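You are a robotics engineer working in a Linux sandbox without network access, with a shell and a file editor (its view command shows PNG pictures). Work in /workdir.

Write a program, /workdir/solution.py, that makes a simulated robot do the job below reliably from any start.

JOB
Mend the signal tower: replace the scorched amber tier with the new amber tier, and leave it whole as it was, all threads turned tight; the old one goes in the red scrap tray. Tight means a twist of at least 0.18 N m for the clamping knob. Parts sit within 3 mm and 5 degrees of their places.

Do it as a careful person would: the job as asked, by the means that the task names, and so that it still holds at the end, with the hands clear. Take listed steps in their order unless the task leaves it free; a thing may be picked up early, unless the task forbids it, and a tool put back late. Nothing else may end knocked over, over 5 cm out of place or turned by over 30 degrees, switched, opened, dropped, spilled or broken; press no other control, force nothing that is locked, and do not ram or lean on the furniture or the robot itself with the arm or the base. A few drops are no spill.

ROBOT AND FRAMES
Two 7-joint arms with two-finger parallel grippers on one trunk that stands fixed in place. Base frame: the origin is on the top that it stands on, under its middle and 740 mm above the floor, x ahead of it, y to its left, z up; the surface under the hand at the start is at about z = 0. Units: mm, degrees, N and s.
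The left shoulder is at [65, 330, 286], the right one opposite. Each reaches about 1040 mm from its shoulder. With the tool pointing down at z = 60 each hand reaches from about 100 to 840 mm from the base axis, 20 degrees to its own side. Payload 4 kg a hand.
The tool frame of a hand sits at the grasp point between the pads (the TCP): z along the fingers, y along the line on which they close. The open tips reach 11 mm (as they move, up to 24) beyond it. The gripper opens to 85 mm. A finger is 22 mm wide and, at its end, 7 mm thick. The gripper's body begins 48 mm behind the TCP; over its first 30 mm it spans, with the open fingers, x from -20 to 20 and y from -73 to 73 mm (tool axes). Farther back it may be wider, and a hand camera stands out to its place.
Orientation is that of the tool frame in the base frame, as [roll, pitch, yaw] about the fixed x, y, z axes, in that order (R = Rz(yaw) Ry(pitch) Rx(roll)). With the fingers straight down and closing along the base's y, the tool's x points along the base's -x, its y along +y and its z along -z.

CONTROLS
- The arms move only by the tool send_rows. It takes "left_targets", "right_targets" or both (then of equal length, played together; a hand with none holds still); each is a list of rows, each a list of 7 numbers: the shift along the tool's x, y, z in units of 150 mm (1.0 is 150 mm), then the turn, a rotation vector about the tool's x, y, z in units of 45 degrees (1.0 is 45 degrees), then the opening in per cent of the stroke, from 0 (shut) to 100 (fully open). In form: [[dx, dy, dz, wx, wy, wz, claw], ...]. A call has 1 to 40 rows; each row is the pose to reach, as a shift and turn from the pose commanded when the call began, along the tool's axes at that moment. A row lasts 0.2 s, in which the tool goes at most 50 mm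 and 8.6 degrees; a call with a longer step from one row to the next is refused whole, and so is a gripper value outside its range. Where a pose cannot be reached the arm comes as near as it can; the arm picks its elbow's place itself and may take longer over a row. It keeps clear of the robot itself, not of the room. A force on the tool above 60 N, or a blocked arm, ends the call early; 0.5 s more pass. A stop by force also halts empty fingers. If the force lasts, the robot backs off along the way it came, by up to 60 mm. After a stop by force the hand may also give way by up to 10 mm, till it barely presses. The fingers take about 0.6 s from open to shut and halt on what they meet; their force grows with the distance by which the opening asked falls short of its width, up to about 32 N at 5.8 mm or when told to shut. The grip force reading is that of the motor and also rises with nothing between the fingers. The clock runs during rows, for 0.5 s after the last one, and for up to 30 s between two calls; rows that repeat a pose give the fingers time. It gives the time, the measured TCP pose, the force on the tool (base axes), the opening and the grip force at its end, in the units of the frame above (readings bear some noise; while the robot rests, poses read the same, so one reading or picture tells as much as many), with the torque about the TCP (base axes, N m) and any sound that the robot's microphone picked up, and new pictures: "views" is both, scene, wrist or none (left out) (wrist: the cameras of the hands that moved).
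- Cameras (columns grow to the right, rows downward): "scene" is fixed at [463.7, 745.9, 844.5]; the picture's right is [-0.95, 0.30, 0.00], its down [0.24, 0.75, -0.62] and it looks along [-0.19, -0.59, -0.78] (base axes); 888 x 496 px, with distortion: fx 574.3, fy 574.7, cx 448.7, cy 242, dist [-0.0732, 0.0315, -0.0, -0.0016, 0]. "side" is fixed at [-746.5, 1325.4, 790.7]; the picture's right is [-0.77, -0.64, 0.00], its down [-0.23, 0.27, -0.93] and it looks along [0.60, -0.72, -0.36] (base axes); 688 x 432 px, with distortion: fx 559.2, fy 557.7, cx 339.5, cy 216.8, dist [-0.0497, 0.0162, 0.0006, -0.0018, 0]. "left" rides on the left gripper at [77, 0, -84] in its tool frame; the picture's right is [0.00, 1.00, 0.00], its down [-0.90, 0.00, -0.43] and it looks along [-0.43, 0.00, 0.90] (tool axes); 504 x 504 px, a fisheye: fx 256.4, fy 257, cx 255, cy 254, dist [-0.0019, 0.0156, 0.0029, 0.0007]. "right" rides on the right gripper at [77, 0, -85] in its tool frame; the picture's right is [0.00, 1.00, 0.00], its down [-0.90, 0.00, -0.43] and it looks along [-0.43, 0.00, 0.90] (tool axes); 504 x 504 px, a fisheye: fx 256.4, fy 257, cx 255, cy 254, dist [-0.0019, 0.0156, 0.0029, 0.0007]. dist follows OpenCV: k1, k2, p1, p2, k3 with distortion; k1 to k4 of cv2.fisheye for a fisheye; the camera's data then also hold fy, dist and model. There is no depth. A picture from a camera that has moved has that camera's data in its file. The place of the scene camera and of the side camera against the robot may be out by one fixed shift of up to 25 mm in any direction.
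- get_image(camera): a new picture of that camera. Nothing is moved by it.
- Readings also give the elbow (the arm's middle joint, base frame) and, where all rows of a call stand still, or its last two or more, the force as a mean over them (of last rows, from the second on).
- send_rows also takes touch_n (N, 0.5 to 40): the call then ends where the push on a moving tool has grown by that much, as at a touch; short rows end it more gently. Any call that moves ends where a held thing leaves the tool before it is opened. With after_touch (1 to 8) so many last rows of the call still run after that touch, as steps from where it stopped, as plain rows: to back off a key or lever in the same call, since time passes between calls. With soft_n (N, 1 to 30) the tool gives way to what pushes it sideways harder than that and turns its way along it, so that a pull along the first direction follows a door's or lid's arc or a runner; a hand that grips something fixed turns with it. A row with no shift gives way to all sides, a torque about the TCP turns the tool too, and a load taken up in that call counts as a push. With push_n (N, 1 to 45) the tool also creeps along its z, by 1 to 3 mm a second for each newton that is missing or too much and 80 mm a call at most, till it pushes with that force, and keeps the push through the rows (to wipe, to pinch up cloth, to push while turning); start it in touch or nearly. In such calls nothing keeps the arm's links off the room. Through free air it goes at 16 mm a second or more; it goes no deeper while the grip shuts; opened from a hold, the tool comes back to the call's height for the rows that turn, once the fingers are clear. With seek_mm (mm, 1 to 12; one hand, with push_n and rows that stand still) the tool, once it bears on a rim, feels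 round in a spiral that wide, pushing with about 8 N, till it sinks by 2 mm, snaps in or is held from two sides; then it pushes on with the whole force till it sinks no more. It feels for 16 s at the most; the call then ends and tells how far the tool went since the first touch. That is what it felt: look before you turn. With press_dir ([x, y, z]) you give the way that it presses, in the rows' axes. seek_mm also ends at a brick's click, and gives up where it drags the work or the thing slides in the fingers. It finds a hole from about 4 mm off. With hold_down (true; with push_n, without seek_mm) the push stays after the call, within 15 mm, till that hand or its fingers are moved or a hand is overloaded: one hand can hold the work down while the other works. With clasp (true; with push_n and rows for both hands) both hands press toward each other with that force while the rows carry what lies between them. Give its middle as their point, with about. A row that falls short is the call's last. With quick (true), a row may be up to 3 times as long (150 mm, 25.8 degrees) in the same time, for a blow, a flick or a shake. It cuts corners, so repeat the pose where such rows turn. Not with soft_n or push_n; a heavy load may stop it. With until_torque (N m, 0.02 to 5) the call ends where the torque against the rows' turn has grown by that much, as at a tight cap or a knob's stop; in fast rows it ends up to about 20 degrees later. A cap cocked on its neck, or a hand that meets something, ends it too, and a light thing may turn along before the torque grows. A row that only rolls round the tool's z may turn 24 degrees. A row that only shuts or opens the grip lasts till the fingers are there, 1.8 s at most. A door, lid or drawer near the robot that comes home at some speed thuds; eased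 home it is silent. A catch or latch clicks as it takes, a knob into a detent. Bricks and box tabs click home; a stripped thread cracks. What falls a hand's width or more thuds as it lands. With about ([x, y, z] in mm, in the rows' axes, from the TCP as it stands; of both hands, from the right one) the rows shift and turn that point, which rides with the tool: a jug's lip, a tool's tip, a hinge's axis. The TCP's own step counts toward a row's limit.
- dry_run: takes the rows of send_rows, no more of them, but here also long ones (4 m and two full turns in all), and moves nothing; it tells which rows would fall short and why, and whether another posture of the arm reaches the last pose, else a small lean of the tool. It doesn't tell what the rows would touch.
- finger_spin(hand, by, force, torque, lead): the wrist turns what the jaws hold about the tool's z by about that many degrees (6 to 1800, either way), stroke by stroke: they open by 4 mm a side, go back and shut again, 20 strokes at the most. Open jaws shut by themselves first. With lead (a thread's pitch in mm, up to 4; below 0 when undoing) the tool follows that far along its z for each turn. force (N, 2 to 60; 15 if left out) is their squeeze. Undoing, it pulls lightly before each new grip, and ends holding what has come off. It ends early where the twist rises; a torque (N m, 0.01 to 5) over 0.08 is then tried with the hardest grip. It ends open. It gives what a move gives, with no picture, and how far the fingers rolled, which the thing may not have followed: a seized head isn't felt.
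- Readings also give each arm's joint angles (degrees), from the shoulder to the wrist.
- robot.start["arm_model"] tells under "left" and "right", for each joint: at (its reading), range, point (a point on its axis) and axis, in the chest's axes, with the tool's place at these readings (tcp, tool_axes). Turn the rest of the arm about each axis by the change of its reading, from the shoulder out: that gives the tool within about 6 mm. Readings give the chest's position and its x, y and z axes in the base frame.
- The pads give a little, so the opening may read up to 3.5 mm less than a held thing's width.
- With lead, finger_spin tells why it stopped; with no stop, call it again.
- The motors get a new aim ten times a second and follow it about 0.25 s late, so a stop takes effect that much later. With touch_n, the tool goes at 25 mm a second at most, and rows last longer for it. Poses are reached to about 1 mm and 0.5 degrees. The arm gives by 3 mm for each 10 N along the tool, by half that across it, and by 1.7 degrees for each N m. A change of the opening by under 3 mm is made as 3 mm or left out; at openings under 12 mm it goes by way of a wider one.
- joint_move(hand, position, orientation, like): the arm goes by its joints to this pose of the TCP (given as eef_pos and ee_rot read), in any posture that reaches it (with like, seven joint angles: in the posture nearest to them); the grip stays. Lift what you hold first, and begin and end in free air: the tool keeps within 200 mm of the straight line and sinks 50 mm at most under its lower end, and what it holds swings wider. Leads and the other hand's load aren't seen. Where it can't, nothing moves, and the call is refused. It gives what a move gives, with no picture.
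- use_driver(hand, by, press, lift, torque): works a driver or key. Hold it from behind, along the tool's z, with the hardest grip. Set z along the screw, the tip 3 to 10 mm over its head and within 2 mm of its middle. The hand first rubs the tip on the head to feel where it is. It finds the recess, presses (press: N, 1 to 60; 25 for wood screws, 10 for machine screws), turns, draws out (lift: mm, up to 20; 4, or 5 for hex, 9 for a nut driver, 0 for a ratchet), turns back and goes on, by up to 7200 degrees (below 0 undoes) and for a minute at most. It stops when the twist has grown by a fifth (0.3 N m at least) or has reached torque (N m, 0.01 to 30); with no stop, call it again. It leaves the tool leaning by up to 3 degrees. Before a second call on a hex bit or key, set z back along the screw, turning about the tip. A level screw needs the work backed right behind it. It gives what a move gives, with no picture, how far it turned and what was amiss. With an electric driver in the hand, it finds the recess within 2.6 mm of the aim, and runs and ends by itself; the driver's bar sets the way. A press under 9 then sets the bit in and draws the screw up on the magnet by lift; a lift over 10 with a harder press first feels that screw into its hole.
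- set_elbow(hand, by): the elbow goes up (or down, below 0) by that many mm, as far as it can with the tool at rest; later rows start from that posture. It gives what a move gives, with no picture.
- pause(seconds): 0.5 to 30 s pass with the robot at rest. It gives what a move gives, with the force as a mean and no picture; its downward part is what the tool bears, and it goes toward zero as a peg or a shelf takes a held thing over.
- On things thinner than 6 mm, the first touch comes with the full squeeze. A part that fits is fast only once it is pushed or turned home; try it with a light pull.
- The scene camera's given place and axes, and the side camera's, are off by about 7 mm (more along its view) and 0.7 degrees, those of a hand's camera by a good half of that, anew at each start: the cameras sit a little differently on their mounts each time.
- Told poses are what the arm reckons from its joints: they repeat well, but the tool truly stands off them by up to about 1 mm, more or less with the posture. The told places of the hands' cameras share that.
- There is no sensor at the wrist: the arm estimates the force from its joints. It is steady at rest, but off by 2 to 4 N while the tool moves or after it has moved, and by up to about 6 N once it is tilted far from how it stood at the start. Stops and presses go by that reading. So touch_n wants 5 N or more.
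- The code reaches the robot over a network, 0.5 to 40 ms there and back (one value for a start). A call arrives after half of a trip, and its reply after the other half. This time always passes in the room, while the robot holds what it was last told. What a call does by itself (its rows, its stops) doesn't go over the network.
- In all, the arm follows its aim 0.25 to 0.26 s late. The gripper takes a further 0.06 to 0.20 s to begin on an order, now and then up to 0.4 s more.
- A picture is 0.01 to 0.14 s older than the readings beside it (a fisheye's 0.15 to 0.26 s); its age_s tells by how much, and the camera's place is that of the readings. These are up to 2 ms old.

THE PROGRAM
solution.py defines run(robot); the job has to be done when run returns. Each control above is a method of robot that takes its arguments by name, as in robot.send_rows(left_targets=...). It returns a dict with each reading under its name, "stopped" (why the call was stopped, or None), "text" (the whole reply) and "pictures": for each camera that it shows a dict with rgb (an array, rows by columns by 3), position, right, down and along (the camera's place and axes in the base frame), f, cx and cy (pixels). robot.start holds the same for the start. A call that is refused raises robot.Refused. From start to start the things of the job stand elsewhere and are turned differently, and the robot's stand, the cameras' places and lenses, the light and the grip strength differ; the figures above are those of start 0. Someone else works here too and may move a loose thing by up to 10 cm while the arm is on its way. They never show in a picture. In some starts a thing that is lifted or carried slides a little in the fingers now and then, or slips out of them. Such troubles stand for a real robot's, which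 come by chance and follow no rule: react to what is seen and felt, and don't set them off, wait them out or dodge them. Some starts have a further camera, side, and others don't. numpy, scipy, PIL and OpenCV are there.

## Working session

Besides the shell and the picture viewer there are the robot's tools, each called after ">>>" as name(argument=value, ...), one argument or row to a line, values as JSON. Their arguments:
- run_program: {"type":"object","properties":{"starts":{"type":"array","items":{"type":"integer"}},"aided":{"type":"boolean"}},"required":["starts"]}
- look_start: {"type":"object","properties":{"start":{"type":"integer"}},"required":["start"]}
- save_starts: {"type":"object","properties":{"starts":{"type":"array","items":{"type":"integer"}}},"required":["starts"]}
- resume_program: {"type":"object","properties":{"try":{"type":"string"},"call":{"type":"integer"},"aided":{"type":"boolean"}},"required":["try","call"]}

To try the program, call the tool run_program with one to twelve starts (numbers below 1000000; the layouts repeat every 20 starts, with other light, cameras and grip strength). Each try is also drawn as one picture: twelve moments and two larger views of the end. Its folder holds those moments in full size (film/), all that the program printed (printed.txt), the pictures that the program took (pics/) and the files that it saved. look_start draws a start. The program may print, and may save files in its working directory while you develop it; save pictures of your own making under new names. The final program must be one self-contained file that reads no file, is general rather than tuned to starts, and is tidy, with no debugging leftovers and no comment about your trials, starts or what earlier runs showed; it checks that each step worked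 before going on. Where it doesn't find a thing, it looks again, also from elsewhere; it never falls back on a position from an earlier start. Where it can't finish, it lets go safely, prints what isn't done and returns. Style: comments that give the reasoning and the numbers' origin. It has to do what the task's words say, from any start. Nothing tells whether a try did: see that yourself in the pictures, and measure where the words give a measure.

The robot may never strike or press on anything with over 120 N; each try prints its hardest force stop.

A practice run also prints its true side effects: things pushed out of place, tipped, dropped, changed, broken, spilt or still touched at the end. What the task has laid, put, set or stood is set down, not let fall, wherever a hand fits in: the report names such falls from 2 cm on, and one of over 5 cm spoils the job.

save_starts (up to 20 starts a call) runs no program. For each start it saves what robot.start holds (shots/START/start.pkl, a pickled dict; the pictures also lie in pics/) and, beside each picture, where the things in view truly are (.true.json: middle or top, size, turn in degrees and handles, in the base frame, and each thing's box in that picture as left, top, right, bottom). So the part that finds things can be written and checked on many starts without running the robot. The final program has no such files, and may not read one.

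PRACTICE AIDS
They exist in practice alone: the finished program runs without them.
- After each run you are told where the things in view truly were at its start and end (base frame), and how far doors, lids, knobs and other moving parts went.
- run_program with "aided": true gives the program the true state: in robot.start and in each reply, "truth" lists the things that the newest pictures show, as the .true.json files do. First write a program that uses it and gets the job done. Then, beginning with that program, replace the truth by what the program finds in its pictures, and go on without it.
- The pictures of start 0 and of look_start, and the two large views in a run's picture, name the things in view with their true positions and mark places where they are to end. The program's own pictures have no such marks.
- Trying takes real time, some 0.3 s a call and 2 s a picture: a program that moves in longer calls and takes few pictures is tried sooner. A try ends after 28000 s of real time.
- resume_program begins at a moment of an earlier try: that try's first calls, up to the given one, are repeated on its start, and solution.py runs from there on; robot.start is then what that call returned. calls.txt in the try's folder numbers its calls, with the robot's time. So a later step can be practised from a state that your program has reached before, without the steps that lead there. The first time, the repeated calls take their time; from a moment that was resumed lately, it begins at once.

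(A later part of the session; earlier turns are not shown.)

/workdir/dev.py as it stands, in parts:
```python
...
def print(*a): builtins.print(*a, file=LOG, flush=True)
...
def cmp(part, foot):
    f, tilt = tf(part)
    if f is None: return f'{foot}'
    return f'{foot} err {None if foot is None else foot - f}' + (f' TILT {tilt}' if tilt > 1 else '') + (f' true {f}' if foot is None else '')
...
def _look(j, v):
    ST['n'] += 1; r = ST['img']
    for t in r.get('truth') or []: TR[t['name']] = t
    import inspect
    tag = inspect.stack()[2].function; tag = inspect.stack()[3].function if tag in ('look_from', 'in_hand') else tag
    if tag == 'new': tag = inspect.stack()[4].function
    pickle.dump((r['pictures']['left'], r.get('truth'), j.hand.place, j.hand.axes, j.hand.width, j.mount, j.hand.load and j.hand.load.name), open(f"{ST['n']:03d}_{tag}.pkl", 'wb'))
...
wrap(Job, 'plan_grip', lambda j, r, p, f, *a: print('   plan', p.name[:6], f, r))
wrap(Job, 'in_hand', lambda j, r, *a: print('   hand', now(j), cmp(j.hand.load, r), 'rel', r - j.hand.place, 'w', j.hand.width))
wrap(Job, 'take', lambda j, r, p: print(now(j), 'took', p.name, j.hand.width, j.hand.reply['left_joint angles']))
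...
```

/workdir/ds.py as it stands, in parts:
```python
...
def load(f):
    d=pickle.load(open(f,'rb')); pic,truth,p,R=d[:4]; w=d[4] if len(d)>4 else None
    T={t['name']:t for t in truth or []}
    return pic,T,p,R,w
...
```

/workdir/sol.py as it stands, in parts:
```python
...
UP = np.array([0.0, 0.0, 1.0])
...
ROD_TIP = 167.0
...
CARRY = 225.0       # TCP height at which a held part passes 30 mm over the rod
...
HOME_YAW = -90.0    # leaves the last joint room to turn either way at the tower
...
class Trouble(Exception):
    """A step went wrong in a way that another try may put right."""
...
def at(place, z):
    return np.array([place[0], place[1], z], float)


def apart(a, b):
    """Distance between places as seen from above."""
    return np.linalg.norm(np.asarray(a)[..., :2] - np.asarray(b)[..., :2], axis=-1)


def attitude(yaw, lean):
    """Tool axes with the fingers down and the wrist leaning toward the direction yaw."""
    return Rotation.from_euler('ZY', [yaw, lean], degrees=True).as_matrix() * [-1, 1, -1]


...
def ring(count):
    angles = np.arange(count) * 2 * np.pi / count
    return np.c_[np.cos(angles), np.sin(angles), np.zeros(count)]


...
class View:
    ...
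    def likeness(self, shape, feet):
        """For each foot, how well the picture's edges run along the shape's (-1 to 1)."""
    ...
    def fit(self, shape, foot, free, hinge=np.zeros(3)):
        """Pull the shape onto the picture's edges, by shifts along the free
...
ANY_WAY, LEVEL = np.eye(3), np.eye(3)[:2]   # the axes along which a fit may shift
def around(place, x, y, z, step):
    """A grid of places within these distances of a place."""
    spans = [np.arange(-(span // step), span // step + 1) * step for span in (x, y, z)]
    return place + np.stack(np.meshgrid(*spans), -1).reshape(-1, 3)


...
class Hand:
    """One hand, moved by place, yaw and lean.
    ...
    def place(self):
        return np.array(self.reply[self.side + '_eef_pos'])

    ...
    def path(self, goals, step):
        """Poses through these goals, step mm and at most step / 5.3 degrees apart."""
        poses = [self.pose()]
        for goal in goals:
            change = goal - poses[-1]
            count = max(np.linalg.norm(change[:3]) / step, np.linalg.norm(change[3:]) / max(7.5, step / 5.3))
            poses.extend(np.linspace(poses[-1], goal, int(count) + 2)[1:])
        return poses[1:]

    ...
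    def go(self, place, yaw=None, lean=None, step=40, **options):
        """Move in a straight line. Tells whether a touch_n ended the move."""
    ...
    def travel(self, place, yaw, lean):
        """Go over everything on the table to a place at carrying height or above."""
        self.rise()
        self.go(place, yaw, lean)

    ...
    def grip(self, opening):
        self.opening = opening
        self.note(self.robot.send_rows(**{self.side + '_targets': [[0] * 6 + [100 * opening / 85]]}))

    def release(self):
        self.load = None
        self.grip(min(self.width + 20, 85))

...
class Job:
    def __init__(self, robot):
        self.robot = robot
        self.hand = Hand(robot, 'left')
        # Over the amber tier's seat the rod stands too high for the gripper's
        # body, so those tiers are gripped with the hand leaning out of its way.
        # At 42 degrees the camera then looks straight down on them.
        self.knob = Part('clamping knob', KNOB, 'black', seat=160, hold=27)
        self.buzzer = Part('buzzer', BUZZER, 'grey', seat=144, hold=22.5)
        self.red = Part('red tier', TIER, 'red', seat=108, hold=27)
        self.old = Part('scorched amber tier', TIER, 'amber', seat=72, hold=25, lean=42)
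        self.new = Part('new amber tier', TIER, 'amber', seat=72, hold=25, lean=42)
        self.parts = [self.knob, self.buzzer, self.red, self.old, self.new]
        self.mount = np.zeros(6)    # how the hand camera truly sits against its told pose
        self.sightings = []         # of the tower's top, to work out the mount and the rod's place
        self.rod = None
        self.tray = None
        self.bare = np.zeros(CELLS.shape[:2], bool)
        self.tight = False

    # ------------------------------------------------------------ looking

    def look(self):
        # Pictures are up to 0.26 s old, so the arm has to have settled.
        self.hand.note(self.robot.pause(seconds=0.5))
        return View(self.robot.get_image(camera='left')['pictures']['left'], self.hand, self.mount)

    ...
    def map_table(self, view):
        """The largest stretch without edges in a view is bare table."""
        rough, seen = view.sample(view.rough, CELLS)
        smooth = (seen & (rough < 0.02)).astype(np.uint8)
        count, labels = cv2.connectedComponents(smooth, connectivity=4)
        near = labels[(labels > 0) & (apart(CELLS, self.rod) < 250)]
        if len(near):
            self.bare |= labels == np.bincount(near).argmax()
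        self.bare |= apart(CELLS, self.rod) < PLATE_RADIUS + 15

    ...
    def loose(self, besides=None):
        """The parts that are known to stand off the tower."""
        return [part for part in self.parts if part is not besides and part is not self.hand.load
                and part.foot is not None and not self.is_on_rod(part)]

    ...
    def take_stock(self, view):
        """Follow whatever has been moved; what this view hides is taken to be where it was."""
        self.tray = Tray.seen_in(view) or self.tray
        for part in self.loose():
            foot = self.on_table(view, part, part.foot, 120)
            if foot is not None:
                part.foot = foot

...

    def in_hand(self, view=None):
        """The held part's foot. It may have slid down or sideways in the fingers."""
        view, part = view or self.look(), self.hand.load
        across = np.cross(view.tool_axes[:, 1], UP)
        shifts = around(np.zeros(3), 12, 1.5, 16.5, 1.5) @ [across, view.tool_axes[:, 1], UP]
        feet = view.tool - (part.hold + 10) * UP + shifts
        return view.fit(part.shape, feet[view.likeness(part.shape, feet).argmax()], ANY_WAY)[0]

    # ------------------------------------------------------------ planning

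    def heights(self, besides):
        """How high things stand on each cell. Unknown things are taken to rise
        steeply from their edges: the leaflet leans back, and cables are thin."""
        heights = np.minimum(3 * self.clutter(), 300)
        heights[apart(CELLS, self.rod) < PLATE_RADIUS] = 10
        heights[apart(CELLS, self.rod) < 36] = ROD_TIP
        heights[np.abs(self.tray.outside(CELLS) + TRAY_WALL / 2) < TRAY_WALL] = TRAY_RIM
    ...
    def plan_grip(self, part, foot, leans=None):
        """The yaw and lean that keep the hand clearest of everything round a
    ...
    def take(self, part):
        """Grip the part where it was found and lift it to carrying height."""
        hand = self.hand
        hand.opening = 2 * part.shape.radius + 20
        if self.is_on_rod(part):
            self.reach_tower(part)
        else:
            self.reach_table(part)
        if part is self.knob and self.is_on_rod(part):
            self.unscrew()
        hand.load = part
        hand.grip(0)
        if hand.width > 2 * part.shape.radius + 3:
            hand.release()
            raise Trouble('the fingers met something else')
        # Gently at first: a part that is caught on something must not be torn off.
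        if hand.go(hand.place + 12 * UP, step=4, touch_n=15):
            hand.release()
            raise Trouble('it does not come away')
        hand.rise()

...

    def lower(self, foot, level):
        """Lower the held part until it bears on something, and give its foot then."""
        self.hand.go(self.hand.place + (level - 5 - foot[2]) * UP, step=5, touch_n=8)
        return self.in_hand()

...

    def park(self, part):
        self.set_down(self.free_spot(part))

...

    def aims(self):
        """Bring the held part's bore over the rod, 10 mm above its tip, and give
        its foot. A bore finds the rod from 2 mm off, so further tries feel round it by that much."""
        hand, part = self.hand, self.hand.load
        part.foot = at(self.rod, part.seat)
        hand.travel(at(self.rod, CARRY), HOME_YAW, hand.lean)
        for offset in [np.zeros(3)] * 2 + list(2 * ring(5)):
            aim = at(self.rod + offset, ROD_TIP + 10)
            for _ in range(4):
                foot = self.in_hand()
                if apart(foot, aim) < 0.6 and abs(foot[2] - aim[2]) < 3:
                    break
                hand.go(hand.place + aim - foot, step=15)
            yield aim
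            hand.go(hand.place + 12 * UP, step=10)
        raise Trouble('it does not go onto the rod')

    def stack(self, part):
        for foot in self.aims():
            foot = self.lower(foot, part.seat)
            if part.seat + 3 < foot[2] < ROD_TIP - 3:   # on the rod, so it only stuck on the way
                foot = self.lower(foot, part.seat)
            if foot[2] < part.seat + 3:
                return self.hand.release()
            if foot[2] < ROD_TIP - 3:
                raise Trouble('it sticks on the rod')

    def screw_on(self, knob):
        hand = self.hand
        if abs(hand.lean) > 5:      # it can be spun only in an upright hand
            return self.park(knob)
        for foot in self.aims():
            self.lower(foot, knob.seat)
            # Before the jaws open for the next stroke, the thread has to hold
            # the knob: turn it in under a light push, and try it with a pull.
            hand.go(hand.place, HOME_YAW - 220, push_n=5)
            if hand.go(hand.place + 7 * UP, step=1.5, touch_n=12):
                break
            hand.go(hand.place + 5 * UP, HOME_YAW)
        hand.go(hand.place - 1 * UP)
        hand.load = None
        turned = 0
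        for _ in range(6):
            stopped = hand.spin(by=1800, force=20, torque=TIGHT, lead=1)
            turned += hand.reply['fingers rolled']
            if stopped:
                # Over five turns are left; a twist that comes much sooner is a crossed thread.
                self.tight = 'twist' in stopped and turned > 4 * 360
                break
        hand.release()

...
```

```bash
cd /workdir; python3 - <<'E'
s=open('sol.py').read()
def rep(old,new):
    global s
    assert s.count(old)==1,(s.count(old),old)
    s=s.replace(old,new)
def between(a,b,new):
    global s
    i=s.index(a); j=s.index(b,i); s=s[:i]+new+s[j:]
between("    def in_hand(self","    # ------------------------------------------------------------ planning",'''    def in_hand(self, view=None):
        """The held part's foot and its tilt: it can slide between the pads and
        turn about the line on which they close."""
        view, part = view or self.look(), self.hand.load
        hinge = view.tool_axes[:, 1]
        last = view.tool + view.tool_axes @ self.held_at
        feet = last + around(np.zeros(3), 12, 1.5, 18, 1.5) @ [np.cross(hinge, UP), hinge, UP]
        # Shadow and the fingers can leave its range in doubt; then the least slide wins.
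        scores = view.likeness(part.shape, feet) - 0.005 * np.linalg.norm(feet - last, axis=1)
        foot, tilt, _ = view.fit(part.shape, feet[scores.argmax()], ANY_WAY, hinge)
        self.held_at = (foot - view.tool) @ view.tool_axes
        return foot, tilt

''')
rep("""        self.tight = False

    # ---""","""        self.held_at = None         # the held part's foot, in the tool's frame
        self.tight = False

    # ---""")
rep("""        hand.load = part
        hand.grip(0)
""","""        hand.load, self.held_at = part, -part.hold * UP @ hand.axes
        hand.grip(0)
""")
between("    def lower(self","    def park(self",'''    def bring(self, aim, within, view=None):
        """Bring the held part's foot that near to a place in free air, and lean
        the hand against any tilt beyond the few degrees that right themselves."""
        hand = self.hand
        for _ in range(4):
            foot, tilt = self.in_hand(view)
            lean = hand.lean - tilt * (abs(tilt) > 3.5)
            if apart(foot, aim) < within and abs(foot[2] - aim[2]) < 3 and lean == hand.lean:
                return
            turned = hand.axes if lean == hand.lean else attitude(hand.yaw, lean)
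            hand.go(aim - turned @ self.held_at, lean=lean, step=25)
            view = None

    def lower(self, level):
        """Lower the held part until it bears on something, and give its foot then."""
        hand = self.hand
        foot = hand.place + hand.axes @ self.held_at
        # 10 mm too far, as the arm gives before the push is felt.
        if not hand.go(hand.place + (level - 10 - foot[2]) * UP, step=5, touch_n=8):
            raise Trouble('it did not come to bear on anything')
        return self.in_hand()[0]

    def set_down(self, spot):
        """Stand the held part on a spot, letting go only once it bears on the surface."""
        hand, part = self.hand, self.hand.load
        part.foot = spot
        hand.travel(at(spot, CARRY), *self.plan_grip(part, spot, [hand.lean]))
        view = self.look()
        self.take_stock(view)
        if any(apart(other.foot, spot) < other.shape.radius + 45 for other in self.loose()):
            raise Trouble('something has been put on its spot')
        # Go fast only to a height that clears any part, and the tray's rim.
        self.bring(at(spot, 55), 5, view)
        foot = self.lower(spot[2])
        if foot[2] > spot[2] + 5:
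            raise Trouble('something is under it')
        part.foot = at(foot, spot[2])
        hand.release()

''')
between("    def aims(self","        hand.go(hand.place - 1 * UP)",'''    def aims(self):
        """Bring the held part's bore 10 mm over the rod's tip, again and again. A
        bore finds the rod from 2 mm off, so further tries feel round it by that much."""
        hand, part = self.hand, self.hand.load
        part.foot = at(self.rod, part.seat)
        hand.travel(at(self.rod, CARRY), HOME_YAW, hand.lean)
        for offset in [np.zeros(3)] * 2 + list(2 * ring(5)):
            self.bring(at(self.rod + offset, ROD_TIP + 10), 0.6)
            height = hand.place[2]
            yield
            hand.go(at(hand.place, height), step=10)

    def stack(self, part):
        for _ in self.aims():
            foot = self.lower(part.seat)
            if part.seat + 3 < foot[2] < ROD_TIP - 3:   # on the rod, so it only stuck on the way
                foot = self.lower(part.seat)
            if foot[2] < part.seat + 3:
                return self.hand.release()
        self.park(part)     # for a fresh grip

    def start_thread(self, knob):
        """Before the jaws open for a stroke, the thread has to hold the knob:
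        turn it in under a light push, and try it with a pull."""
        hand = self.hand
        for _ in self.aims():
            if abs(hand.lean) > 2:      # it has to be spun about the tool's own axis
                return False
            self.lower(knob.seat)
            hand.go(hand.place, HOME_YAW - 220, push_n=5)
            if hand.go(hand.place + 7 * UP, step=1.5, touch_n=12):
                return True
            hand.go(hand.place + 3 * UP, HOME_YAW)
        return False

    def screw_on(self, knob):
        hand = self.hand
        if not self.start_thread(knob):
            return self.park(knob)      # for a fresh grip
''')
rep("count, labels = cv2.connectedComponents(smooth, connectivity=4)","labels = cv2.connectedComponents(smooth, connectivity=4)[1]")
rep('''"""Poses through these goals, step mm and at most step / 5.3 degrees apart."""''','''"""Poses through these goals, step mm apart. Turns are spaced like a full
        row's 8.6 degrees in 50 mm, but never slower than 7.5 degrees a row."""''')
rep("max(7.5, step / 5.3)","max(7.5, step / 5.8)")
open('sol.py','w').write(s)
E
grep -n "go(" sol.py | head -50; tail -5 runs/011_start9015/calls.txt | cut -c1-200; cat runs/011_start9015/printed.txt
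```

```text
423:    def go(self, place, yaw=None, lean=None, step=40, **options):
442:            self.go(at(self.place, z), step=25)
447:        self.go(place, yaw, lean)
766:        if hand.go(hand.place + 12 * UP, step=4, touch_n=15):
775:        hand.go(at(self.rod, min(height + 40, CARRY)), step=25)
776:        if hand.go(at(self.rod, height), step=5, touch_n=10):
782:        hand.go(at(self.rod, height))
793:                if hand.go(part.foot + (hold + above) * UP, **options):
825:            hand.go(aim - turned @ self.held_at, lean=lean, step=25)
833:        if not hand.go(hand.place + (level - 10 - foot[2]) * UP, step=5, touch_n=8):
871:            hand.go(at(hand.place, height), step=10)
890:            hand.go(hand.place, HOME_YAW - 220, push_n=5)
891:            if hand.go(hand.place + 7 * UP, step=1.5, touch_n=12):
893:            hand.go(hand.place + 3 * UP, HOME_YAW)
900:        hand.go(hand.place - 1 * UP)
954:        right.go((420, -200, 460), -30)
955:        right.go((330, -520, 450), -70)
290 717.1 s send_rows
291 722.0 s send_rows
292 723.0 s pause
293 723.1 s get_image
294 725.0 s send_rows
clamping knob: something is under it
The tower is mended, and the scorched tier is in the tray.
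```

```bash
cd /workdir; python3 - <<'E'
s=open('sol.py').read()
old="""            turned = hand.axes if lean == hand.lean else attitude(hand.yaw, lean)
            hand.go(aim - turned @ self.held_at, lean=lean, step=25)
"""
assert old in s
s=s.replace(old,"""            hand.go(aim - attitude(hand.yaw, lean) @ self.held_at, lean=lean, step=25)
""")
open('sol.py','w').write(s)
d=open('dev.py').read()
d=d.replace("""cmp(j.hand.load, r), 'rel', r - j.hand.place, 'w', j.hand.width))""","""cmp(j.hand.load, r[0]), 'rel', r[0] - j.hand.place, f'tilt {r[1]:.1f} lean {j.hand.lean:.0f}', 'w', j.hand.width))""")
d=d.replace("tag = inspect.stack()[2].function; tag = inspect.stack()[3].function if tag in ('look_from', 'in_hand') else tag\n    if tag == 'new': tag = inspect.stack()[4].function","tag = [f.function for f in inspect.stack()[2:8] if f.function not in ('look_from', 'in_hand', 'new', 'bring')][0]")
open('dev.py','w').write(d)
E
cat > inj.py <<'E'

# ======================= fault injection (dev only) =======================
import os, re
def drop(j):
    print('INJECT drop', j.hand.load.name, j.hand.place)
    j.robot.send_rows(left_targets=[[0] * 6 + [min(100, 100 * (j.hand.width + 8) / 85)]] * 4)
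    j.hand.grip(0)
PLANS = [
 {('tilt', 'buzzer', 0): 8, ('tilt', 'red', 1): -10, ('tilt', 'new', 0): 10, ('tilt', 'knob', 1): 8},
 {('tilt', 'buzzer', 1): -8, ('tilt', 'red', 1): 12, ('tilt', 'new', 0): -10, ('tilt', 'old', 0): -8, ('aim', 'knob', 0): 4},
 {('drop', 'knob', 0): 'lift'},
 {('drop', 'knob', 1): 'lift', ('drop', 'buzzer', 1): 'lift', ('drop', 'new', 0): 'lift'},
 {('drop', 'knob', 0): 'mid'},
 {('drop', 'buzzer', 0): 'end', ('drop', 'red', 0): 'end', ('drop', 'new', 0): 'top'},
 {('drop', 'old', 0): 'mid', ('drop', 'new', 0): 'end'},
 {('drop', 'red', 1): 'top', ('drop', 'buzzer', 1): 'top', ('drop', 'old', 0): 'end'},
 {('drop', 'buzzer', 0): 'top', ('drop', 'red', 0): 'top', ('drop', 'old', 0): 'top'},
 {('drop', 'knob', 1): 'top', ('aim', 'red', 0): 4},
 {('drop', 'buzzer', 0): 'lift', ('drop', 'red', 0): 'lift', ('drop', 'old', 0): 'lift', ('drop', 'knob', 1): 'end'},
 {('drop', 'knob', 0): 'top'},
]
m = re.findall(r'start(\d+)', os.getcwd())
print('cwd', os.getcwd())
PLAN = {}
CNT = {}
def key(j, p): return [k for k in ('knob', 'buzzer', 'red', 'old', 'new') if getattr(j, k) is p][0]
_take = Job.take
def take(j, p):
    k = key(j, p); n = CNT[k] = CNT.get(k, -1) + 1
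    t = PLAN.get(('tilt', k, n), 0); ST['drop'] = PLAN.get(('drop', k, n)); ST['job'] = j
    ST['aim'] = PLAN.get(('aim', k, 0), 0)
    p.lean += t
    try: _take(j, p)
    finally: p.lean -= t
    if t: print('INJECT tilt', k, t); j.hand.go(j.hand.place, lean=p.lean)
    if ST['drop'] == 'top': ST['drop'] = None; drop(j)
Job.take = take
_rise = Hand.rise
def rise(h, z=CARRY):
    if h.load and ST.get('drop') == 'lift':
        ST['drop'] = None; h.go(h.place + 18 * UP); drop(ST['job'])
    _rise(h, z)
Hand.rise = rise
_travel = Hand.travel
def travel(h, place, yaw, lean):
    if h.load and ST.get('drop') == 'mid':
        ST['drop'] = None; h.go((h.place + place) / 2); drop(ST['job'])
    _travel(h, place, yaw, lean)
    if h.load and ST.get('drop') == 'end':
        ST['drop'] = None; drop(ST['job'])
Hand.travel = travel
_bring = Job.bring
def bring(j, aim, within, view=None):
    if within < 1 and ST.get('aim'):
        print('INJECT aim', ST['aim']); aim = aim + [ST['aim'], 0, 0]; ST['aim'] = 0; PLAN.pop(('aim', key(j, j.hand.load), 0))
    _bring(j, aim, within, view)
Job.bring = bring
_run2 = run
def run(robot):
    pos = np.array(robot.start['pictures']['scene']['position'])
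    keys = pickle.load(open('/workdir/v/keys.pkl', 'rb'))
    i = int(np.argmin([np.abs(pos - k).sum() for k in keys]))
    PLAN.update(PLANS[i]); print('PLAN', i, PLAN)
    _run2(robot)
E
cat sol.py dev.py inj.py > solution.py; python3 -c "import solution"; rm -f log.txt; ls shots | head -30
```

```text
0
1
10
11
12
13
14
15
16
17
18
19
2
3
4
5
6
7
8
9
```

>>> save_starts(
  starts=[30000,30001,30002,30003,30004,30005,30006,30007,30008,30009,30010,30011],
)

```text
shots/30000: start.pkl, pics/000_scene.true.json, pics/000_right.true.json, pics/000_left.true.json, pics/000_side.true.json
shots/30001: start.pkl, pics/000_scene.true.json, pics/000_right.true.json, pics/000_left.true.json, pics/000_side.true.json
shots/30002: start.pkl, pics/000_scene.true.json, pics/000_right.true.json, pics/000_left.true.json, pics/000_side.true.json
shots/30003: start.pkl, pics/000_scene.true.json, pics/000_right.true.json, pics/000_left.true.json, pics/000_side.true.json
shots/30004: start.pkl, pics/000_scene.true.json, pics/000_right.true.json, pics/000_left.true.json, pics/000_side.true.json
shots/30005: start.pkl, pics/000_scene.true.json, pics/000_right.true.json, pics/000_left.true.json, pics/000_side.true.json
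shots/30006: start.pkl, pics/000_scene.true.json, pics/000_right.true.json, pics/000_left.true.json, pics/000_side.true.json
shots/30007: start.pkl, pics/000_scene.true.json, pics/000_right.true.json, pics/000_left.true.json, pics/000_side.true.json
shots/30008: start.pkl, pics/000_scene.true.json, pics/000_right.true.json, pics/000_left.true.json, pics/000_side.true.json
shots/30009: start.pkl, pics/000_scene.true.json, pics/000_right.true.json, pics/000_left.true.json, pics/000_side.true.json
shots/30010: start.pkl, pics/000_scene.true.json, pics/000_right.true.json, pics/000_left.true.json, pics/000_side.true.json
shots/30011: start.pkl, pics/000_scene.true.json, pics/000_right.true.json, pics/000_left.true.json, pics/000_side.true.json
```

```bash
cd /workdir; cat > keys.py <<'E'
import pickle,sys,numpy as np
K=[np.array(pickle.load(open(f'shots/{s}/start.pkl','rb'))['pictures']['scene']['position']) for s in range(30000,30012)]
print(np.array(K)); pickle.dump(K,open('v/keys.pkl','wb'))
E
python3 keys.py
```

```text
[[ -87.9 -234.   821.1]
 [-124.3 -303.3  618.5]
 [ -76.5 -294.   674.6]
 [ -34.8 -123.9  761.2]
 [ -92.6 -170.9  825.8]
 [-102.6 -228.2  811.2]
 [ -79.2  761.5  643.7]
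 [-220.8 -224.3 1094. ]
 [   9.5 -278.5  646.4]
 [  34.6 -165.   855.1]
 [-222.2 -309.9  761.8]
 [ -67.7  630.9  710.4]]
```

>>> run_program(
  starts=[30000,30001,30002,30003,30004,30005,30006,30007,30008,30009,30010,30011],
  aided=true,
)

```text
start 30000: the program ran to its end; ended at 749 s after 332 calls; force stops 0; side effects: none; picture: runs/013_start30000/film.png
truly, at the start (base frame, mm): green tier middle [365.0, 230.0, 54.0], turned -90.0 degrees; amber tier middle [216.0, 42.0, 18.0], turned 136.0 degrees; red tier middle [365.0, 230.0, 126.0], turned -90.0 degrees; buzzer middle [365.0, 230.0, 152.0], turned -90.0 degrees; clamping knob middle [365.0, 230.0, 172.0], turned -90.0 degrees; scorched amber tier middle [365.0, 230.0, 90.0], turned -90.0 degrees; red scrap tray top [365.0, 420.0, 4.0], turned -90.0 degrees; tower leaflet middle [588.0, 188.0, 133.0], turned -80.0 degrees; scrap tray middle [365.0, 420.0, 15.0], turned -90.0 degrees; blue plug middle [232.0, -115.0, 6.0], turned 180.0 degrees; red plug middle [308.0, -155.0, 6.0], turned 180.0 degrees; red tape gun middle [304.0, 754.0, 29.0], turned 10.0 degrees
truly, at the end (base frame, mm): green tier middle [365.0, 230.0, 54.0], turned -90.0 degrees; amber tier middle [365.0, 231.0, 90.0], turned 136.0 degrees; red tier middle [365.0, 229.0, 126.0], turned -91.0 degrees; buzzer middle [365.0, 230.0, 152.0], turned -90.0 degrees; clamping knob middle [365.0, 230.0, 172.0], turned 164.0 degrees; scorched amber tier middle [365.0, 419.0, 22.0], turned -60.0 degrees; red scrap tray top [365.0, 420.0, 4.0], turned -90.0 degrees; tower leaflet middle [588.0, 188.0, 133.0], turned -80.0 degrees; scrap tray middle [365.0, 420.0, 15.0], turned -90.0 degrees
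cwd /workdir/runs/013_start30000
PLAN 0 {('tilt', 'buzzer', 0): 8, ('tilt', 'red', 1): -10, ('tilt', 'new', 0): 10, ('tilt', 'knob', 1): 8}
INJECT tilt buzzer 8
INJECT tilt new 10
INJECT tilt red -10
INJECT tilt knob 8
The tower is mended, and the scorched tier is in the tray.

start 30001: the program ran to its end; ended at 742 s after 314 calls; force stops 0; side effects: none; picture: runs/013_start30001/film.png
truly, at the start (base frame, mm): green tier middle [365.0, 230.0, 54.0], turned -90.0 degrees; amber tier middle [258.0, 122.0, 18.0], turned 45.0 degrees; red tier middle [365.0, 230.0, 126.0], turned -90.0 degrees; buzzer middle [365.0, 230.0, 152.0], turned -90.0 degrees; clamping knob middle [365.0, 230.0, 172.0], turned -90.0 degrees; scorched amber tier middle [365.0, 230.0, 90.0], turned -90.0 degrees; red scrap tray top [365.0, 420.0, 4.0], turned -90.0 degrees; scrap tray middle [365.0, 420.0, 15.0], turned -90.0 degrees
truly, at the end (base frame, mm): green tier middle [364.0, 230.0, 54.0], turned -90.0 degrees; amber tier middle [364.0, 230.0, 90.0], turned 46.0 degrees; red tier middle [364.0, 230.0, 126.0], turned -90.0 degrees; buzzer middle [365.0, 230.0, 152.0], turned -91.0 degrees; clamping knob middle [365.0, 230.0, 172.0], turned -31.0 degrees; scorched amber tier middle [365.0, 420.0, 22.0], turned -60.0 degrees; red scrap tray top [365.0, 420.0, 4.0], turned -90.0 degrees; tower leaflet middle [613.0, 257.0, 133.0], turned -82.0 degrees; scrap tray middle [365.0, 420.0, 15.0], turned -90.0 degrees
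cwd /workdir/runs/013_start30001
PLAN 1 {('tilt', 'buzzer', 1): -8, ('tilt', 'red', 1): 12, ('tilt', 'new', 0): -10, ('tilt', 'old', 0): -8, ('aim', 'knob', 0): 4}
INJECT tilt old -8
INJECT tilt new -10
INJECT tilt red 12
INJECT tilt buzzer -8
INJECT aim 4
The tower is mended, and the scorched tier is in the tray.

start 30002: the program ran to its end; ended at 517 s after 146 calls; force stops 0; side effects: none; picture: runs/013_start30002/film.png
truly, at the start (base frame, mm): green tier middle [365.0, 180.0, 54.0], turned -90.0 degrees; amber tier middle [253.0, 61.0, 18.0], turned 160.0 degrees; red tier middle [365.0, 180.0, 126.0], turned -90.0 degrees; buzzer middle [365.0, 180.0, 152.0], turned -90.0 degrees; clamping knob middle [365.0, 180.0, 172.0], turned -90.0 degrees; scorched amber tier middle [365.0, 180.0, 90.0], turned -90.0 degrees; red scrap tray top [365.0, 370.0, 4.0], turned -90.0 degrees; red tape gun middle [304.0, 704.0, 29.0], turned 10.0 degrees; scrap tray middle [365.0, 370.0, 15.0], turned -90.0 degrees; tower leaflet middle [617.0, 283.0, 133.0], turned -101.0 degrees
truly, at the end (base frame, mm): green tier middle [365.0, 180.0, 54.0], turned -90.0 degrees; amber tier middle [253.0, 61.0, 18.0], turned 160.0 degrees; red tier middle [365.0, 180.0, 126.0], turned -90.0 degrees; buzzer middle [365.0, 180.0, 152.0], turned -90.0 degrees; clamping knob middle [365.0, 180.0, 178.0], turned 73.0 degrees; scorched amber tier middle [365.0, 180.0, 90.0], turned -90.0 degrees; red scrap tray top [365.0, 370.0, 4.0], turned -90.0 degrees; tower leaflet middle [617.0, 283.0, 133.0], turned -101.0 degrees; scrap tray middle [365.0, 370.0, 15.0], turned -90.0 degrees
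twist at the wrist rose to the torque asked for
clamping knob: the twist at the wrist rose to the torque asked for
clamping knob: the twist at the wrist rose to the torque asked for
clamping knob: the twist at the wrist rose to the torque asked for
clamping knob: the twist at the wrist rose to the torque asked for
clamping knob: the twist at the wrist rose to the torque asked for
clamping knob: the twist at the wrist rose to the torque asked for
Stopped: the clamping knob did not get to its place. Not done: take the knob off; take the buzzer off; take the red tier off; put the scorched tier in

start 30003: the program ran to its end; ended at 803 s after 327 calls; force stops 0; side effects: none; picture: runs/013_start30003/film.png
truly, at the start (base frame, mm): green tier middle [365.0, 280.0, 54.0], turned -90.0 degrees; amber tier middle [410.0, 139.0, 18.0], turned -81.0 degrees; red tier middle [365.0, 280.0, 126.0], turned -90.0 degrees; buzzer middle [365.0, 280.0, 152.0], turned -90.0 degrees; clamping knob middle [365.0, 280.0, 172.0], turned -90.0 degrees; scorched amber tier middle [365.0, 280.0, 90.0], turned -90.0 degrees; red scrap tray top [365.0, 470.0, 4.0], turned -90.0 degrees; red plug middle [308.0, -105.0, 6.0], turned 179.0 degrees; blue plug middle [232.0, -65.0, 6.0], turned 179.0 degrees; scrap tray middle [365.0, 470.0, 15.0], turned -90.0 degrees; black plug middle [346.0, -175.0, 6.0], turned 179.0 degrees; yellow plug middle [270.0, -190.0, 6.0], turned 179.0 degrees
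truly, at the end (base frame, mm): green tier middle [365.0, 280.0, 54.0], turned -90.0 degrees; amber tier middle [366.0, 280.0, 90.0], turned -70.0 degrees; red tier middle [365.0, 280.0, 126.0], turned -89.0 degrees; buzzer middle [366.0, 279.0, 152.0], turned -78.0 degrees; clamping knob middle [365.0, 280.0, 172.0], turned -29.0 degrees; scorched amber tier middle [365.0, 470.0, 22.0], turned -60.0 degrees; red scrap tray top [365.0, 470.0, 4.0], turned -90.0 degrees; scrap tray middle [365.0, 470.0, 15.0], turned -90.0 degrees; tower leaflet middle [667.0, 308.0, 133.0], turned -92.0 degrees
cwd /workdir/runs/013_start30003
PLAN 3 {('drop', 'knob', 1): 'lift', ('drop', 'buzzer', 1): 'lift', ('drop', 'new', 0): 'lift'}
INJECT drop new amber tier [410.2 138.4  54.9]
new amber tier: it is not between the fingers
INJECT drop buzzer [305.9 144.8  53.1]
buzzer: it is not between the fingers
INJECT drop clamping knob [490.8 344.9  56.9]
clamping knob: it is not between the fingers
The tower is mended, and the scorched tier is in the tray.

start 30004: the program ran to its end; ended at 599 s after 356 calls; force stops 0; side effects: none; picture: runs/013_start30004/film.png
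truly, at the start (base frame, mm): green tier middle [365.0, 180.0, 54.0], turned -90.0 degrees; amber tier middle [296.0, 18.0, 18.0], turned -119.0 degrees; red tier middle [365.0, 180.0, 126.0], turned -90.0 degrees; buzzer middle [365.0, 180.0, 152.0], turned -90.0 degrees; clamping knob middle [365.0, 180.0, 172.0], turned -90.0 degrees; scorched amber tier middle [365.0, 180.0, 90.0], turned -90.0 degrees; red scrap tray top [365.0, 370.0, 4.0], turned -90.0 degrees
truly, at the end (base frame, mm): green tier middle [365.0, 180.0, 54.0], turned -90.0 degrees; amber tier middle [365.0, 180.0, 90.0], turned -119.0 degrees; red tier middle [366.0, 181.0, 126.0], turned -90.0 degrees; buzzer middle [365.0, 180.0, 152.0], turned -90.0 degrees; clamping knob middle [459.0, 296.0, 13.0], turned 45.0 degrees; scorched amber tier middle [365.0, 371.0, 22.0], turned -59.0 degrees; red scrap tray top [365.0, 370.0, 4.0], turned -90.0 degrees; tower leaflet middle [571.0, 283.0, 133.0], turned -90.0 degrees; scrap tray middle [365.0, 370.0, 15.0], turned -90.0 degrees
mping knob [385.3 109.7 223.9]
clamping knob: it is not between the fingers
clamping knob: it is no longer where it was
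clamping knob: it is no longer where it was
clamping knob: it is no longer where it was
clamping knob: it is no longer where it was
clamping knob: it is no longer where it was
clamping knob: it is no longer where it was
clamping knob: it is no longer where it was
clamping knob: it is no longer where it was
clamping knob: it is no longer where it was
clamping knob: it is no longer where it was
Stopped: the clamping knob did not get to its place. Not done: screw the knob tight.

start 30005: the program ran to its end; ended at 713 s after 280 calls; force stops 0; side effects: none; picture: runs/013_start30005/film.png
truly, at the start (base frame, mm): green tier middle [365.0, 180.0, 54.0], turned -90.0 degrees; amber tier middle [248.0, 31.0, 18.0], turned -2.0 degrees; red tier middle [365.0, 180.0, 126.0], turned -90.0 degrees; buzzer middle [365.0, 180.0, 152.0], turned -90.0 degrees; clamping knob middle [365.0, 180.0, 172.0], turned -90.0 degrees; scorched amber tier middle [365.0, 180.0, 90.0], turned -90.0 degrees; red scrap tray top [365.0, 370.0, 4.0], turned -90.0 degrees; tower leaflet middle [611.0, 142.0, 133.0], turned -91.0 degrees; red plug middle [308.0, -205.0, 6.0], turned 179.0 degrees
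truly, at the end (base frame, mm): green tier middle [364.0, 180.0, 54.0], turned -89.0 degrees; amber tier middle [365.0, 179.0, 90.0], turned 5.0 degrees; red tier middle [364.0, 180.0, 126.0], turned -68.0 degrees; buzzer middle [365.0, 180.0, 152.0], turned -80.0 degrees; clamping knob middle [365.0, 180.0, 172.0], turned 163.0 degrees; scorched amber tier middle [365.0, 370.0, 22.0], turned -59.0 degrees; red scrap tray top [365.0, 370.0, 4.0], turned -90.0 degrees; tower leaflet middle [611.0, 142.0, 133.0], turned -91.0 degrees; scrap tray middle [365.0, 370.0, 15.0], turned -90.0 degrees
cwd /workdir/runs/013_start30005
PLAN 5 {('drop', 'buzzer', 0): 'end', ('drop', 'red', 0): 'end', ('drop', 'new', 0): 'top'}
INJECT drop buzzer [345.   -0.2 224.4]
buzzer: it is not between the fingers
INJECT drop red tier [425.2 -59.8 223.7]
red tier: it is not between the fingers
INJECT drop new amber tier [246.9  30.3 225.9]
new amber tier: it is not between the fingers
The tower is mended, and the scorched tier is in the tray.

start 30006: the program ran to its end; ended at 551 s after 616 calls; force stops 0; side effects: none; picture: runs/013_start30006/film.png
truly, at the start (base frame, mm): green tier middle [365.0, 180.0, 54.0], turned -90.0 degrees; amber tier middle [447.0, 211.0, 18.0], turned -139.0 degrees; red tier middle [365.0, 180.0, 126.0], turned -90.0 degrees; buzzer middle [365.0, 180.0, 152.0], turned -90.0 degrees; clamping knob middle [365.0, 180.0, 172.0], turned -90.0 degrees; scorched amber tier middle [365.0, 180.0, 90.0], turned -90.0 degrees; red scrap tray top [365.0, 370.0, 4.0], turned -90.0 degrees; tower leaflet middle [623.0, 192.0, 133.0], turned -87.0 degrees; blue plug middle [232.0, -165.0, 6.0], turned 179.0 degrees; red plug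 middle [308.0, -205.0, 6.0], turned 179.0 degrees
truly, at the end (base frame, mm): green tier middle [365.0, 181.0, 54.0], turned -90.0 degrees; amber tier middle [359.0, 271.0, 18.0], turned -152.0 degrees; red tier middle [241.0, 90.0, 18.0], turned -89.0 degrees; buzzer middle [415.0, 46.0, 8.0], turned -109.0 degrees; clamping knob middle [321.0, 46.0, 13.0], turned 41.0 degrees; scorched amber tier middle [366.0, 375.0, 22.0], turned -60.0 degrees; red scrap tray top [365.0, 386.0, 4.0], turned -90.0 degrees; scrap tray middle [365.0, 386.0, 15.0], turned -90.0 degrees; tower leaflet middle [623.0, 192.0, 133.0], turned -87.0 degrees
: the fingers met something on the way down
new amber tier: the fingers met something on the way down
new amber tier: the fingers met something on the way down
new amber tier: the fingers met something on the way down
new amber tier: the fingers met something on the way down
new amber tier: the fingers met something on the way down
new amber tier: the fingers met something on the way down
new amber tier: the fingers met something on the way down
Stopped: the new amber tier did not get to its place. Not done: put the new amber tier on; put the red tier back; put the buzzer back; screw the knob

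start 30007: the program ran to its end; ended at 759 s after 327 calls; force stops 0; side effects: none; picture: runs/013_start30007/film.png
truly, at the start (base frame, mm): green tier middle [365.0, 180.0, 54.0], turned -90.0 degrees; amber tier middle [328.0, 88.0, 18.0], turned -167.0 degrees; red tier middle [365.0, 180.0, 126.0], turned -90.0 degrees; buzzer middle [365.0, 180.0, 152.0], turned -90.0 degrees; clamping knob middle [365.0, 180.0, 172.0], turned -90.0 degrees; scorched amber tier middle [365.0, 180.0, 90.0], turned -90.0 degrees; red scrap tray top [365.0, 370.0, 4.0], turned -90.0 degrees; tower leaflet middle [653.0, 232.0, 133.0], turned -98.0 degrees; scrap tray middle [365.0, 370.0, 15.0], turned -90.0 degrees
truly, at the end (base frame, mm): green tier middle [365.0, 180.0, 54.0], turned -90.0 degrees; amber tier middle [365.0, 180.0, 90.0], turned -147.0 degrees; red tier middle [366.0, 180.0, 126.0], turned -91.0 degrees; buzzer middle [365.0, 180.0, 152.0], turned -90.0 degrees; clamping knob middle [365.0, 180.0, 172.0], turned -18.0 degrees; scorched amber tier middle [366.0, 369.0, 22.0], turned -59.0 degrees; red scrap tray top [365.0, 370.0, 4.0], turned -90.0 degrees; scrap tray middle [365.0, 370.0, 15.0], turned -90.0 degrees; tower leaflet middle [653.0, 232.0, 133.0], turned -98.0 degrees
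cwd /workdir/runs/013_start30007
PLAN 7 {('drop', 'red', 1): 'top', ('drop', 'buzzer', 1): 'top', ('drop', 'old', 0): 'end'}
INJECT drop scorched amber tier [364.3 180.4 224.7]
scorched amber tier: it is not between the fingers
INJECT drop red tier [353.7  -9.  225.3]
red tier: it is not between the fingers
INJECT drop buzzer [478.4 254.2 226. ]
buzzer: it is not between the fingers
The tower is mended, and the scorched tier is in the tray.

start 30008: the program ran to its end; ended at 756 s after 319 calls; force stops 0; side effects: none; picture: runs/013_start30008/film.png
truly, at the start (base frame, mm): green tier middle [365.0, 280.0, 54.0], turned -90.0 degrees; amber tier middle [386.0, 124.0, 18.0], turned 69.0 degrees; red tier middle [365.0, 280.0, 126.0], turned -90.0 degrees; buzzer middle [365.0, 280.0, 152.0], turned -90.0 degrees; clamping knob middle [365.0, 280.0, 172.0], turned -90.0 degrees; scorched amber tier middle [365.0, 280.0, 90.0], turned -90.0 degrees; red scrap tray top [365.0, 470.0, 4.0], turned -90.0 degrees; scrap tray middle [365.0, 470.0, 15.0], turned -90.0 degrees; red tape gun middle [304.0, 804.0, 29.0], turned 10.0 degrees
truly, at the end (base frame, mm): green tier middle [365.0, 279.0, 54.0], turned -89.0 degrees; amber tier middle [365.0, 281.0, 90.0], turned 69.0 degrees; red tier middle [365.0, 280.0, 126.0], turned -96.0 degrees; buzzer middle [366.0, 280.0, 152.0], turned -90.0 degrees; clamping knob middle [365.0, 280.0, 172.0], turned -21.0 degrees; scorched amber tier middle [366.0, 469.0, 22.0], turned -59.0 degrees; red scrap tray top [365.0, 470.0, 4.0], turned -90.0 degrees; tower leaflet middle [603.0, 192.0, 133.0], turned -102.0 degrees; scrap tray middle [365.0, 470.0, 15.0], turned -90.0 degrees
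cwd /workdir/runs/013_start30008
PLAN 8 {('drop', 'buzzer', 0): 'top', ('drop', 'red', 0): 'top', ('drop', 'old', 0): 'top'}
INJECT drop buzzer [364.9 279.9 224.9]
buzzer: it is not between the fingers
INJECT drop red tier [364.5 279.5 225.6]
red tier: it is not between the fingers
INJECT drop scorched amber tier [364.2 279.9 225.4]
scorched amber tier: it is not between the fingers
The tower is mended, and the scorched tier is in the tray.

start 30009: the program ran to its end; ended at 739 s after 311 calls; force stops 0; side effects: none; picture: runs/013_start30009/film.png
truly, at the start (base frame, mm): green tier middle [365.0, 180.0, 54.0], turned -90.0 degrees; amber tier middle [365.0, -19.0, 18.0], turned -144.0 degrees; red tier middle [365.0, 180.0, 126.0], turned -90.0 degrees; buzzer middle [365.0, 180.0, 152.0], turned -90.0 degrees; clamping knob middle [365.0, 180.0, 172.0], turned -90.0 degrees; scorched amber tier middle [365.0, 180.0, 90.0], turned -90.0 degrees; red scrap tray top [365.0, 370.0, 4.0], turned -90.0 degrees; tower leaflet middle [602.0, 189.0, 133.0], turned -90.0 degrees; scrap tray middle [365.0, 370.0, 15.0], turned -90.0 degrees
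truly, at the end (base frame, mm): green tier middle [364.0, 180.0, 54.0], turned -90.0 degrees; amber tier middle [365.0, 181.0, 90.0], turned -143.0 degrees; red tier middle [365.0, 180.0, 126.0], turned -104.0 degrees; buzzer middle [365.0, 180.0, 152.0], turned -90.0 degrees; clamping knob middle [365.0, 180.0, 172.0], turned 170.0 degrees; scorched amber tier middle [365.0, 370.0, 22.0], turned -55.0 degrees; red scrap tray top [365.0, 370.0, 4.0], turned -90.0 degrees; tower leaflet middle [602.0, 189.0, 133.0], turned -90.0 degrees; scrap tray middle [365.0, 370.0, 15.0], turned -90.0 degrees
cwd /workdir/runs/013_start30009
PLAN 9 {('drop', 'knob', 1): 'top', ('aim', 'red', 0): 4}
red tier: it is no longer where it was
INJECT aim 4
INJECT drop clamping knob [286.1  61.5 225. ]
clamping knob: it is not between the fingers
The tower is mended, and the scorched tier is in the tray.

start 30010: the program ran to its end; ended at 807 s after 415 calls; force stops 1, the hardest at 70 N; side effects: none; picture: runs/013_start30010/film.png
truly, at the start (base frame, mm): green tier middle [365.0, 180.0, 54.0], turned -90.0 degrees; amber tier middle [210.0, 34.0, 18.0], turned -38.0 degrees; red tier middle [365.0, 180.0, 126.0], turned -90.0 degrees; buzzer middle [365.0, 180.0, 152.0], turned -90.0 degrees; clamping knob middle [365.0, 180.0, 172.0], turned -90.0 degrees; scorched amber tier middle [365.0, 180.0, 90.0], turned -90.0 degrees; red scrap tray top [365.0, 370.0, 4.0], turned -90.0 degrees; tower leaflet middle [549.0, 58.0, 133.0], turned -89.0 degrees; scrap tray middle [365.0, 370.0, 15.0], turned -90.0 degrees; red tape gun middle [304.0, 704.0, 29.0], turned 10.0 degrees
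truly, at the end (base frame, mm): green tier middle [365.0, 180.0, 54.0], turned -90.0 degrees; amber tier middle [364.0, 180.0, 90.0], turned -41.0 degrees; red tier middle [365.0, 179.0, 126.0], turned -90.0 degrees; buzzer middle [365.0, 179.0, 152.0], turned -75.0 degrees; clamping knob middle [365.0, 180.0, 178.0], turned 15.0 degrees; scorched amber tier middle [365.0, 369.0, 22.0], turned -60.0 degrees; red scrap tray top [365.0, 370.0, 4.0], turned -90.0 degrees; tower leaflet middle [549.0, 58.0, 133.0], turned -89.0 degrees; scrap tray middle [365.0, 370.0, 15.0], turned -90.0 degrees
wist at the wrist rose to the torque asked for
clamping knob: the twist at the wrist rose to the torque asked for
clamping knob: the twist at the wrist rose to the torque asked for
clamping knob: the twist at the wrist rose to the torque asked for
clamping knob: the twist at the wrist rose to the torque asked for
clamping knob: the twist at the wrist rose to the torque asked for
clamping knob: the twist at the wrist rose to the torque asked for
clamping knob: the twist at the wrist rose to the torque asked for
Stopped: the clamping knob did not get to its place. Not done: screw the knob tight.

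start 30011: the program ran to its end; ended at 747 s after 146 calls; force stops 0; side effects: none; picture: runs/013_start30011/film.png
truly, at the start (base frame, mm): green tier middle [365.0, 180.0, 54.0], turned -90.0 degrees; amber tier middle [404.0, 18.0, 18.0], turned 50.0 degrees; red tier middle [365.0, 180.0, 126.0], turned -90.0 degrees; buzzer middle [365.0, 180.0, 152.0], turned -90.0 degrees; clamping knob middle [365.0, 180.0, 172.0], turned -90.0 degrees; scorched amber tier middle [365.0, 180.0, 90.0], turned -90.0 degrees; red scrap tray top [365.0, 370.0, 4.0], turned -90.0 degrees; tower leaflet middle [611.0, 220.0, 133.0], turned -81.0 degrees; blue plug middle [232.0, -165.0, 6.0], turned 180.0 degrees; red plug middle [308.0, -205.0, 6.0], turned 180.0 degrees; black plug middle [346.0, -275.0, 6.0], turned 180.0 degrees
truly, at the end (base frame, mm): green tier middle [365.0, 180.0, 54.0], turned -90.0 degrees; amber tier middle [404.0, 18.0, 18.0], turned 50.0 degrees; red tier middle [365.0, 180.0, 126.0], turned -90.0 degrees; buzzer middle [365.0, 180.0, 152.0], turned -90.0 degrees; clamping knob middle [365.0, 180.0, 178.0], turned 71.0 degrees; scorched amber tier middle [365.0, 180.0, 90.0], turned -90.0 degrees; red scrap tray top [365.0, 370.0, 4.0], turned -90.0 degrees; tower leaflet middle [611.0, 220.0, 133.0], turned -81.0 degrees; scrap tray middle [365.0, 370.0, 15.0], turned -90.0 degrees
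twist at the wrist rose to the torque asked for
clamping knob: the twist at the wrist rose to the torque asked for
clamping knob: the twist at the wrist rose to the torque asked for
clamping knob: the twist at the wrist rose to the torque asked for
clamping knob: the twist at the wrist rose to the torque asked for
clamping knob: the twist at the wrist rose to the torque asked for
clamping knob: the twist at the wrist rose to the torque asked for
Stopped: the clamping knob did not get to its place. Not done: take the knob off; take the buzzer off; take the red tier off; put the scorched tier in
```

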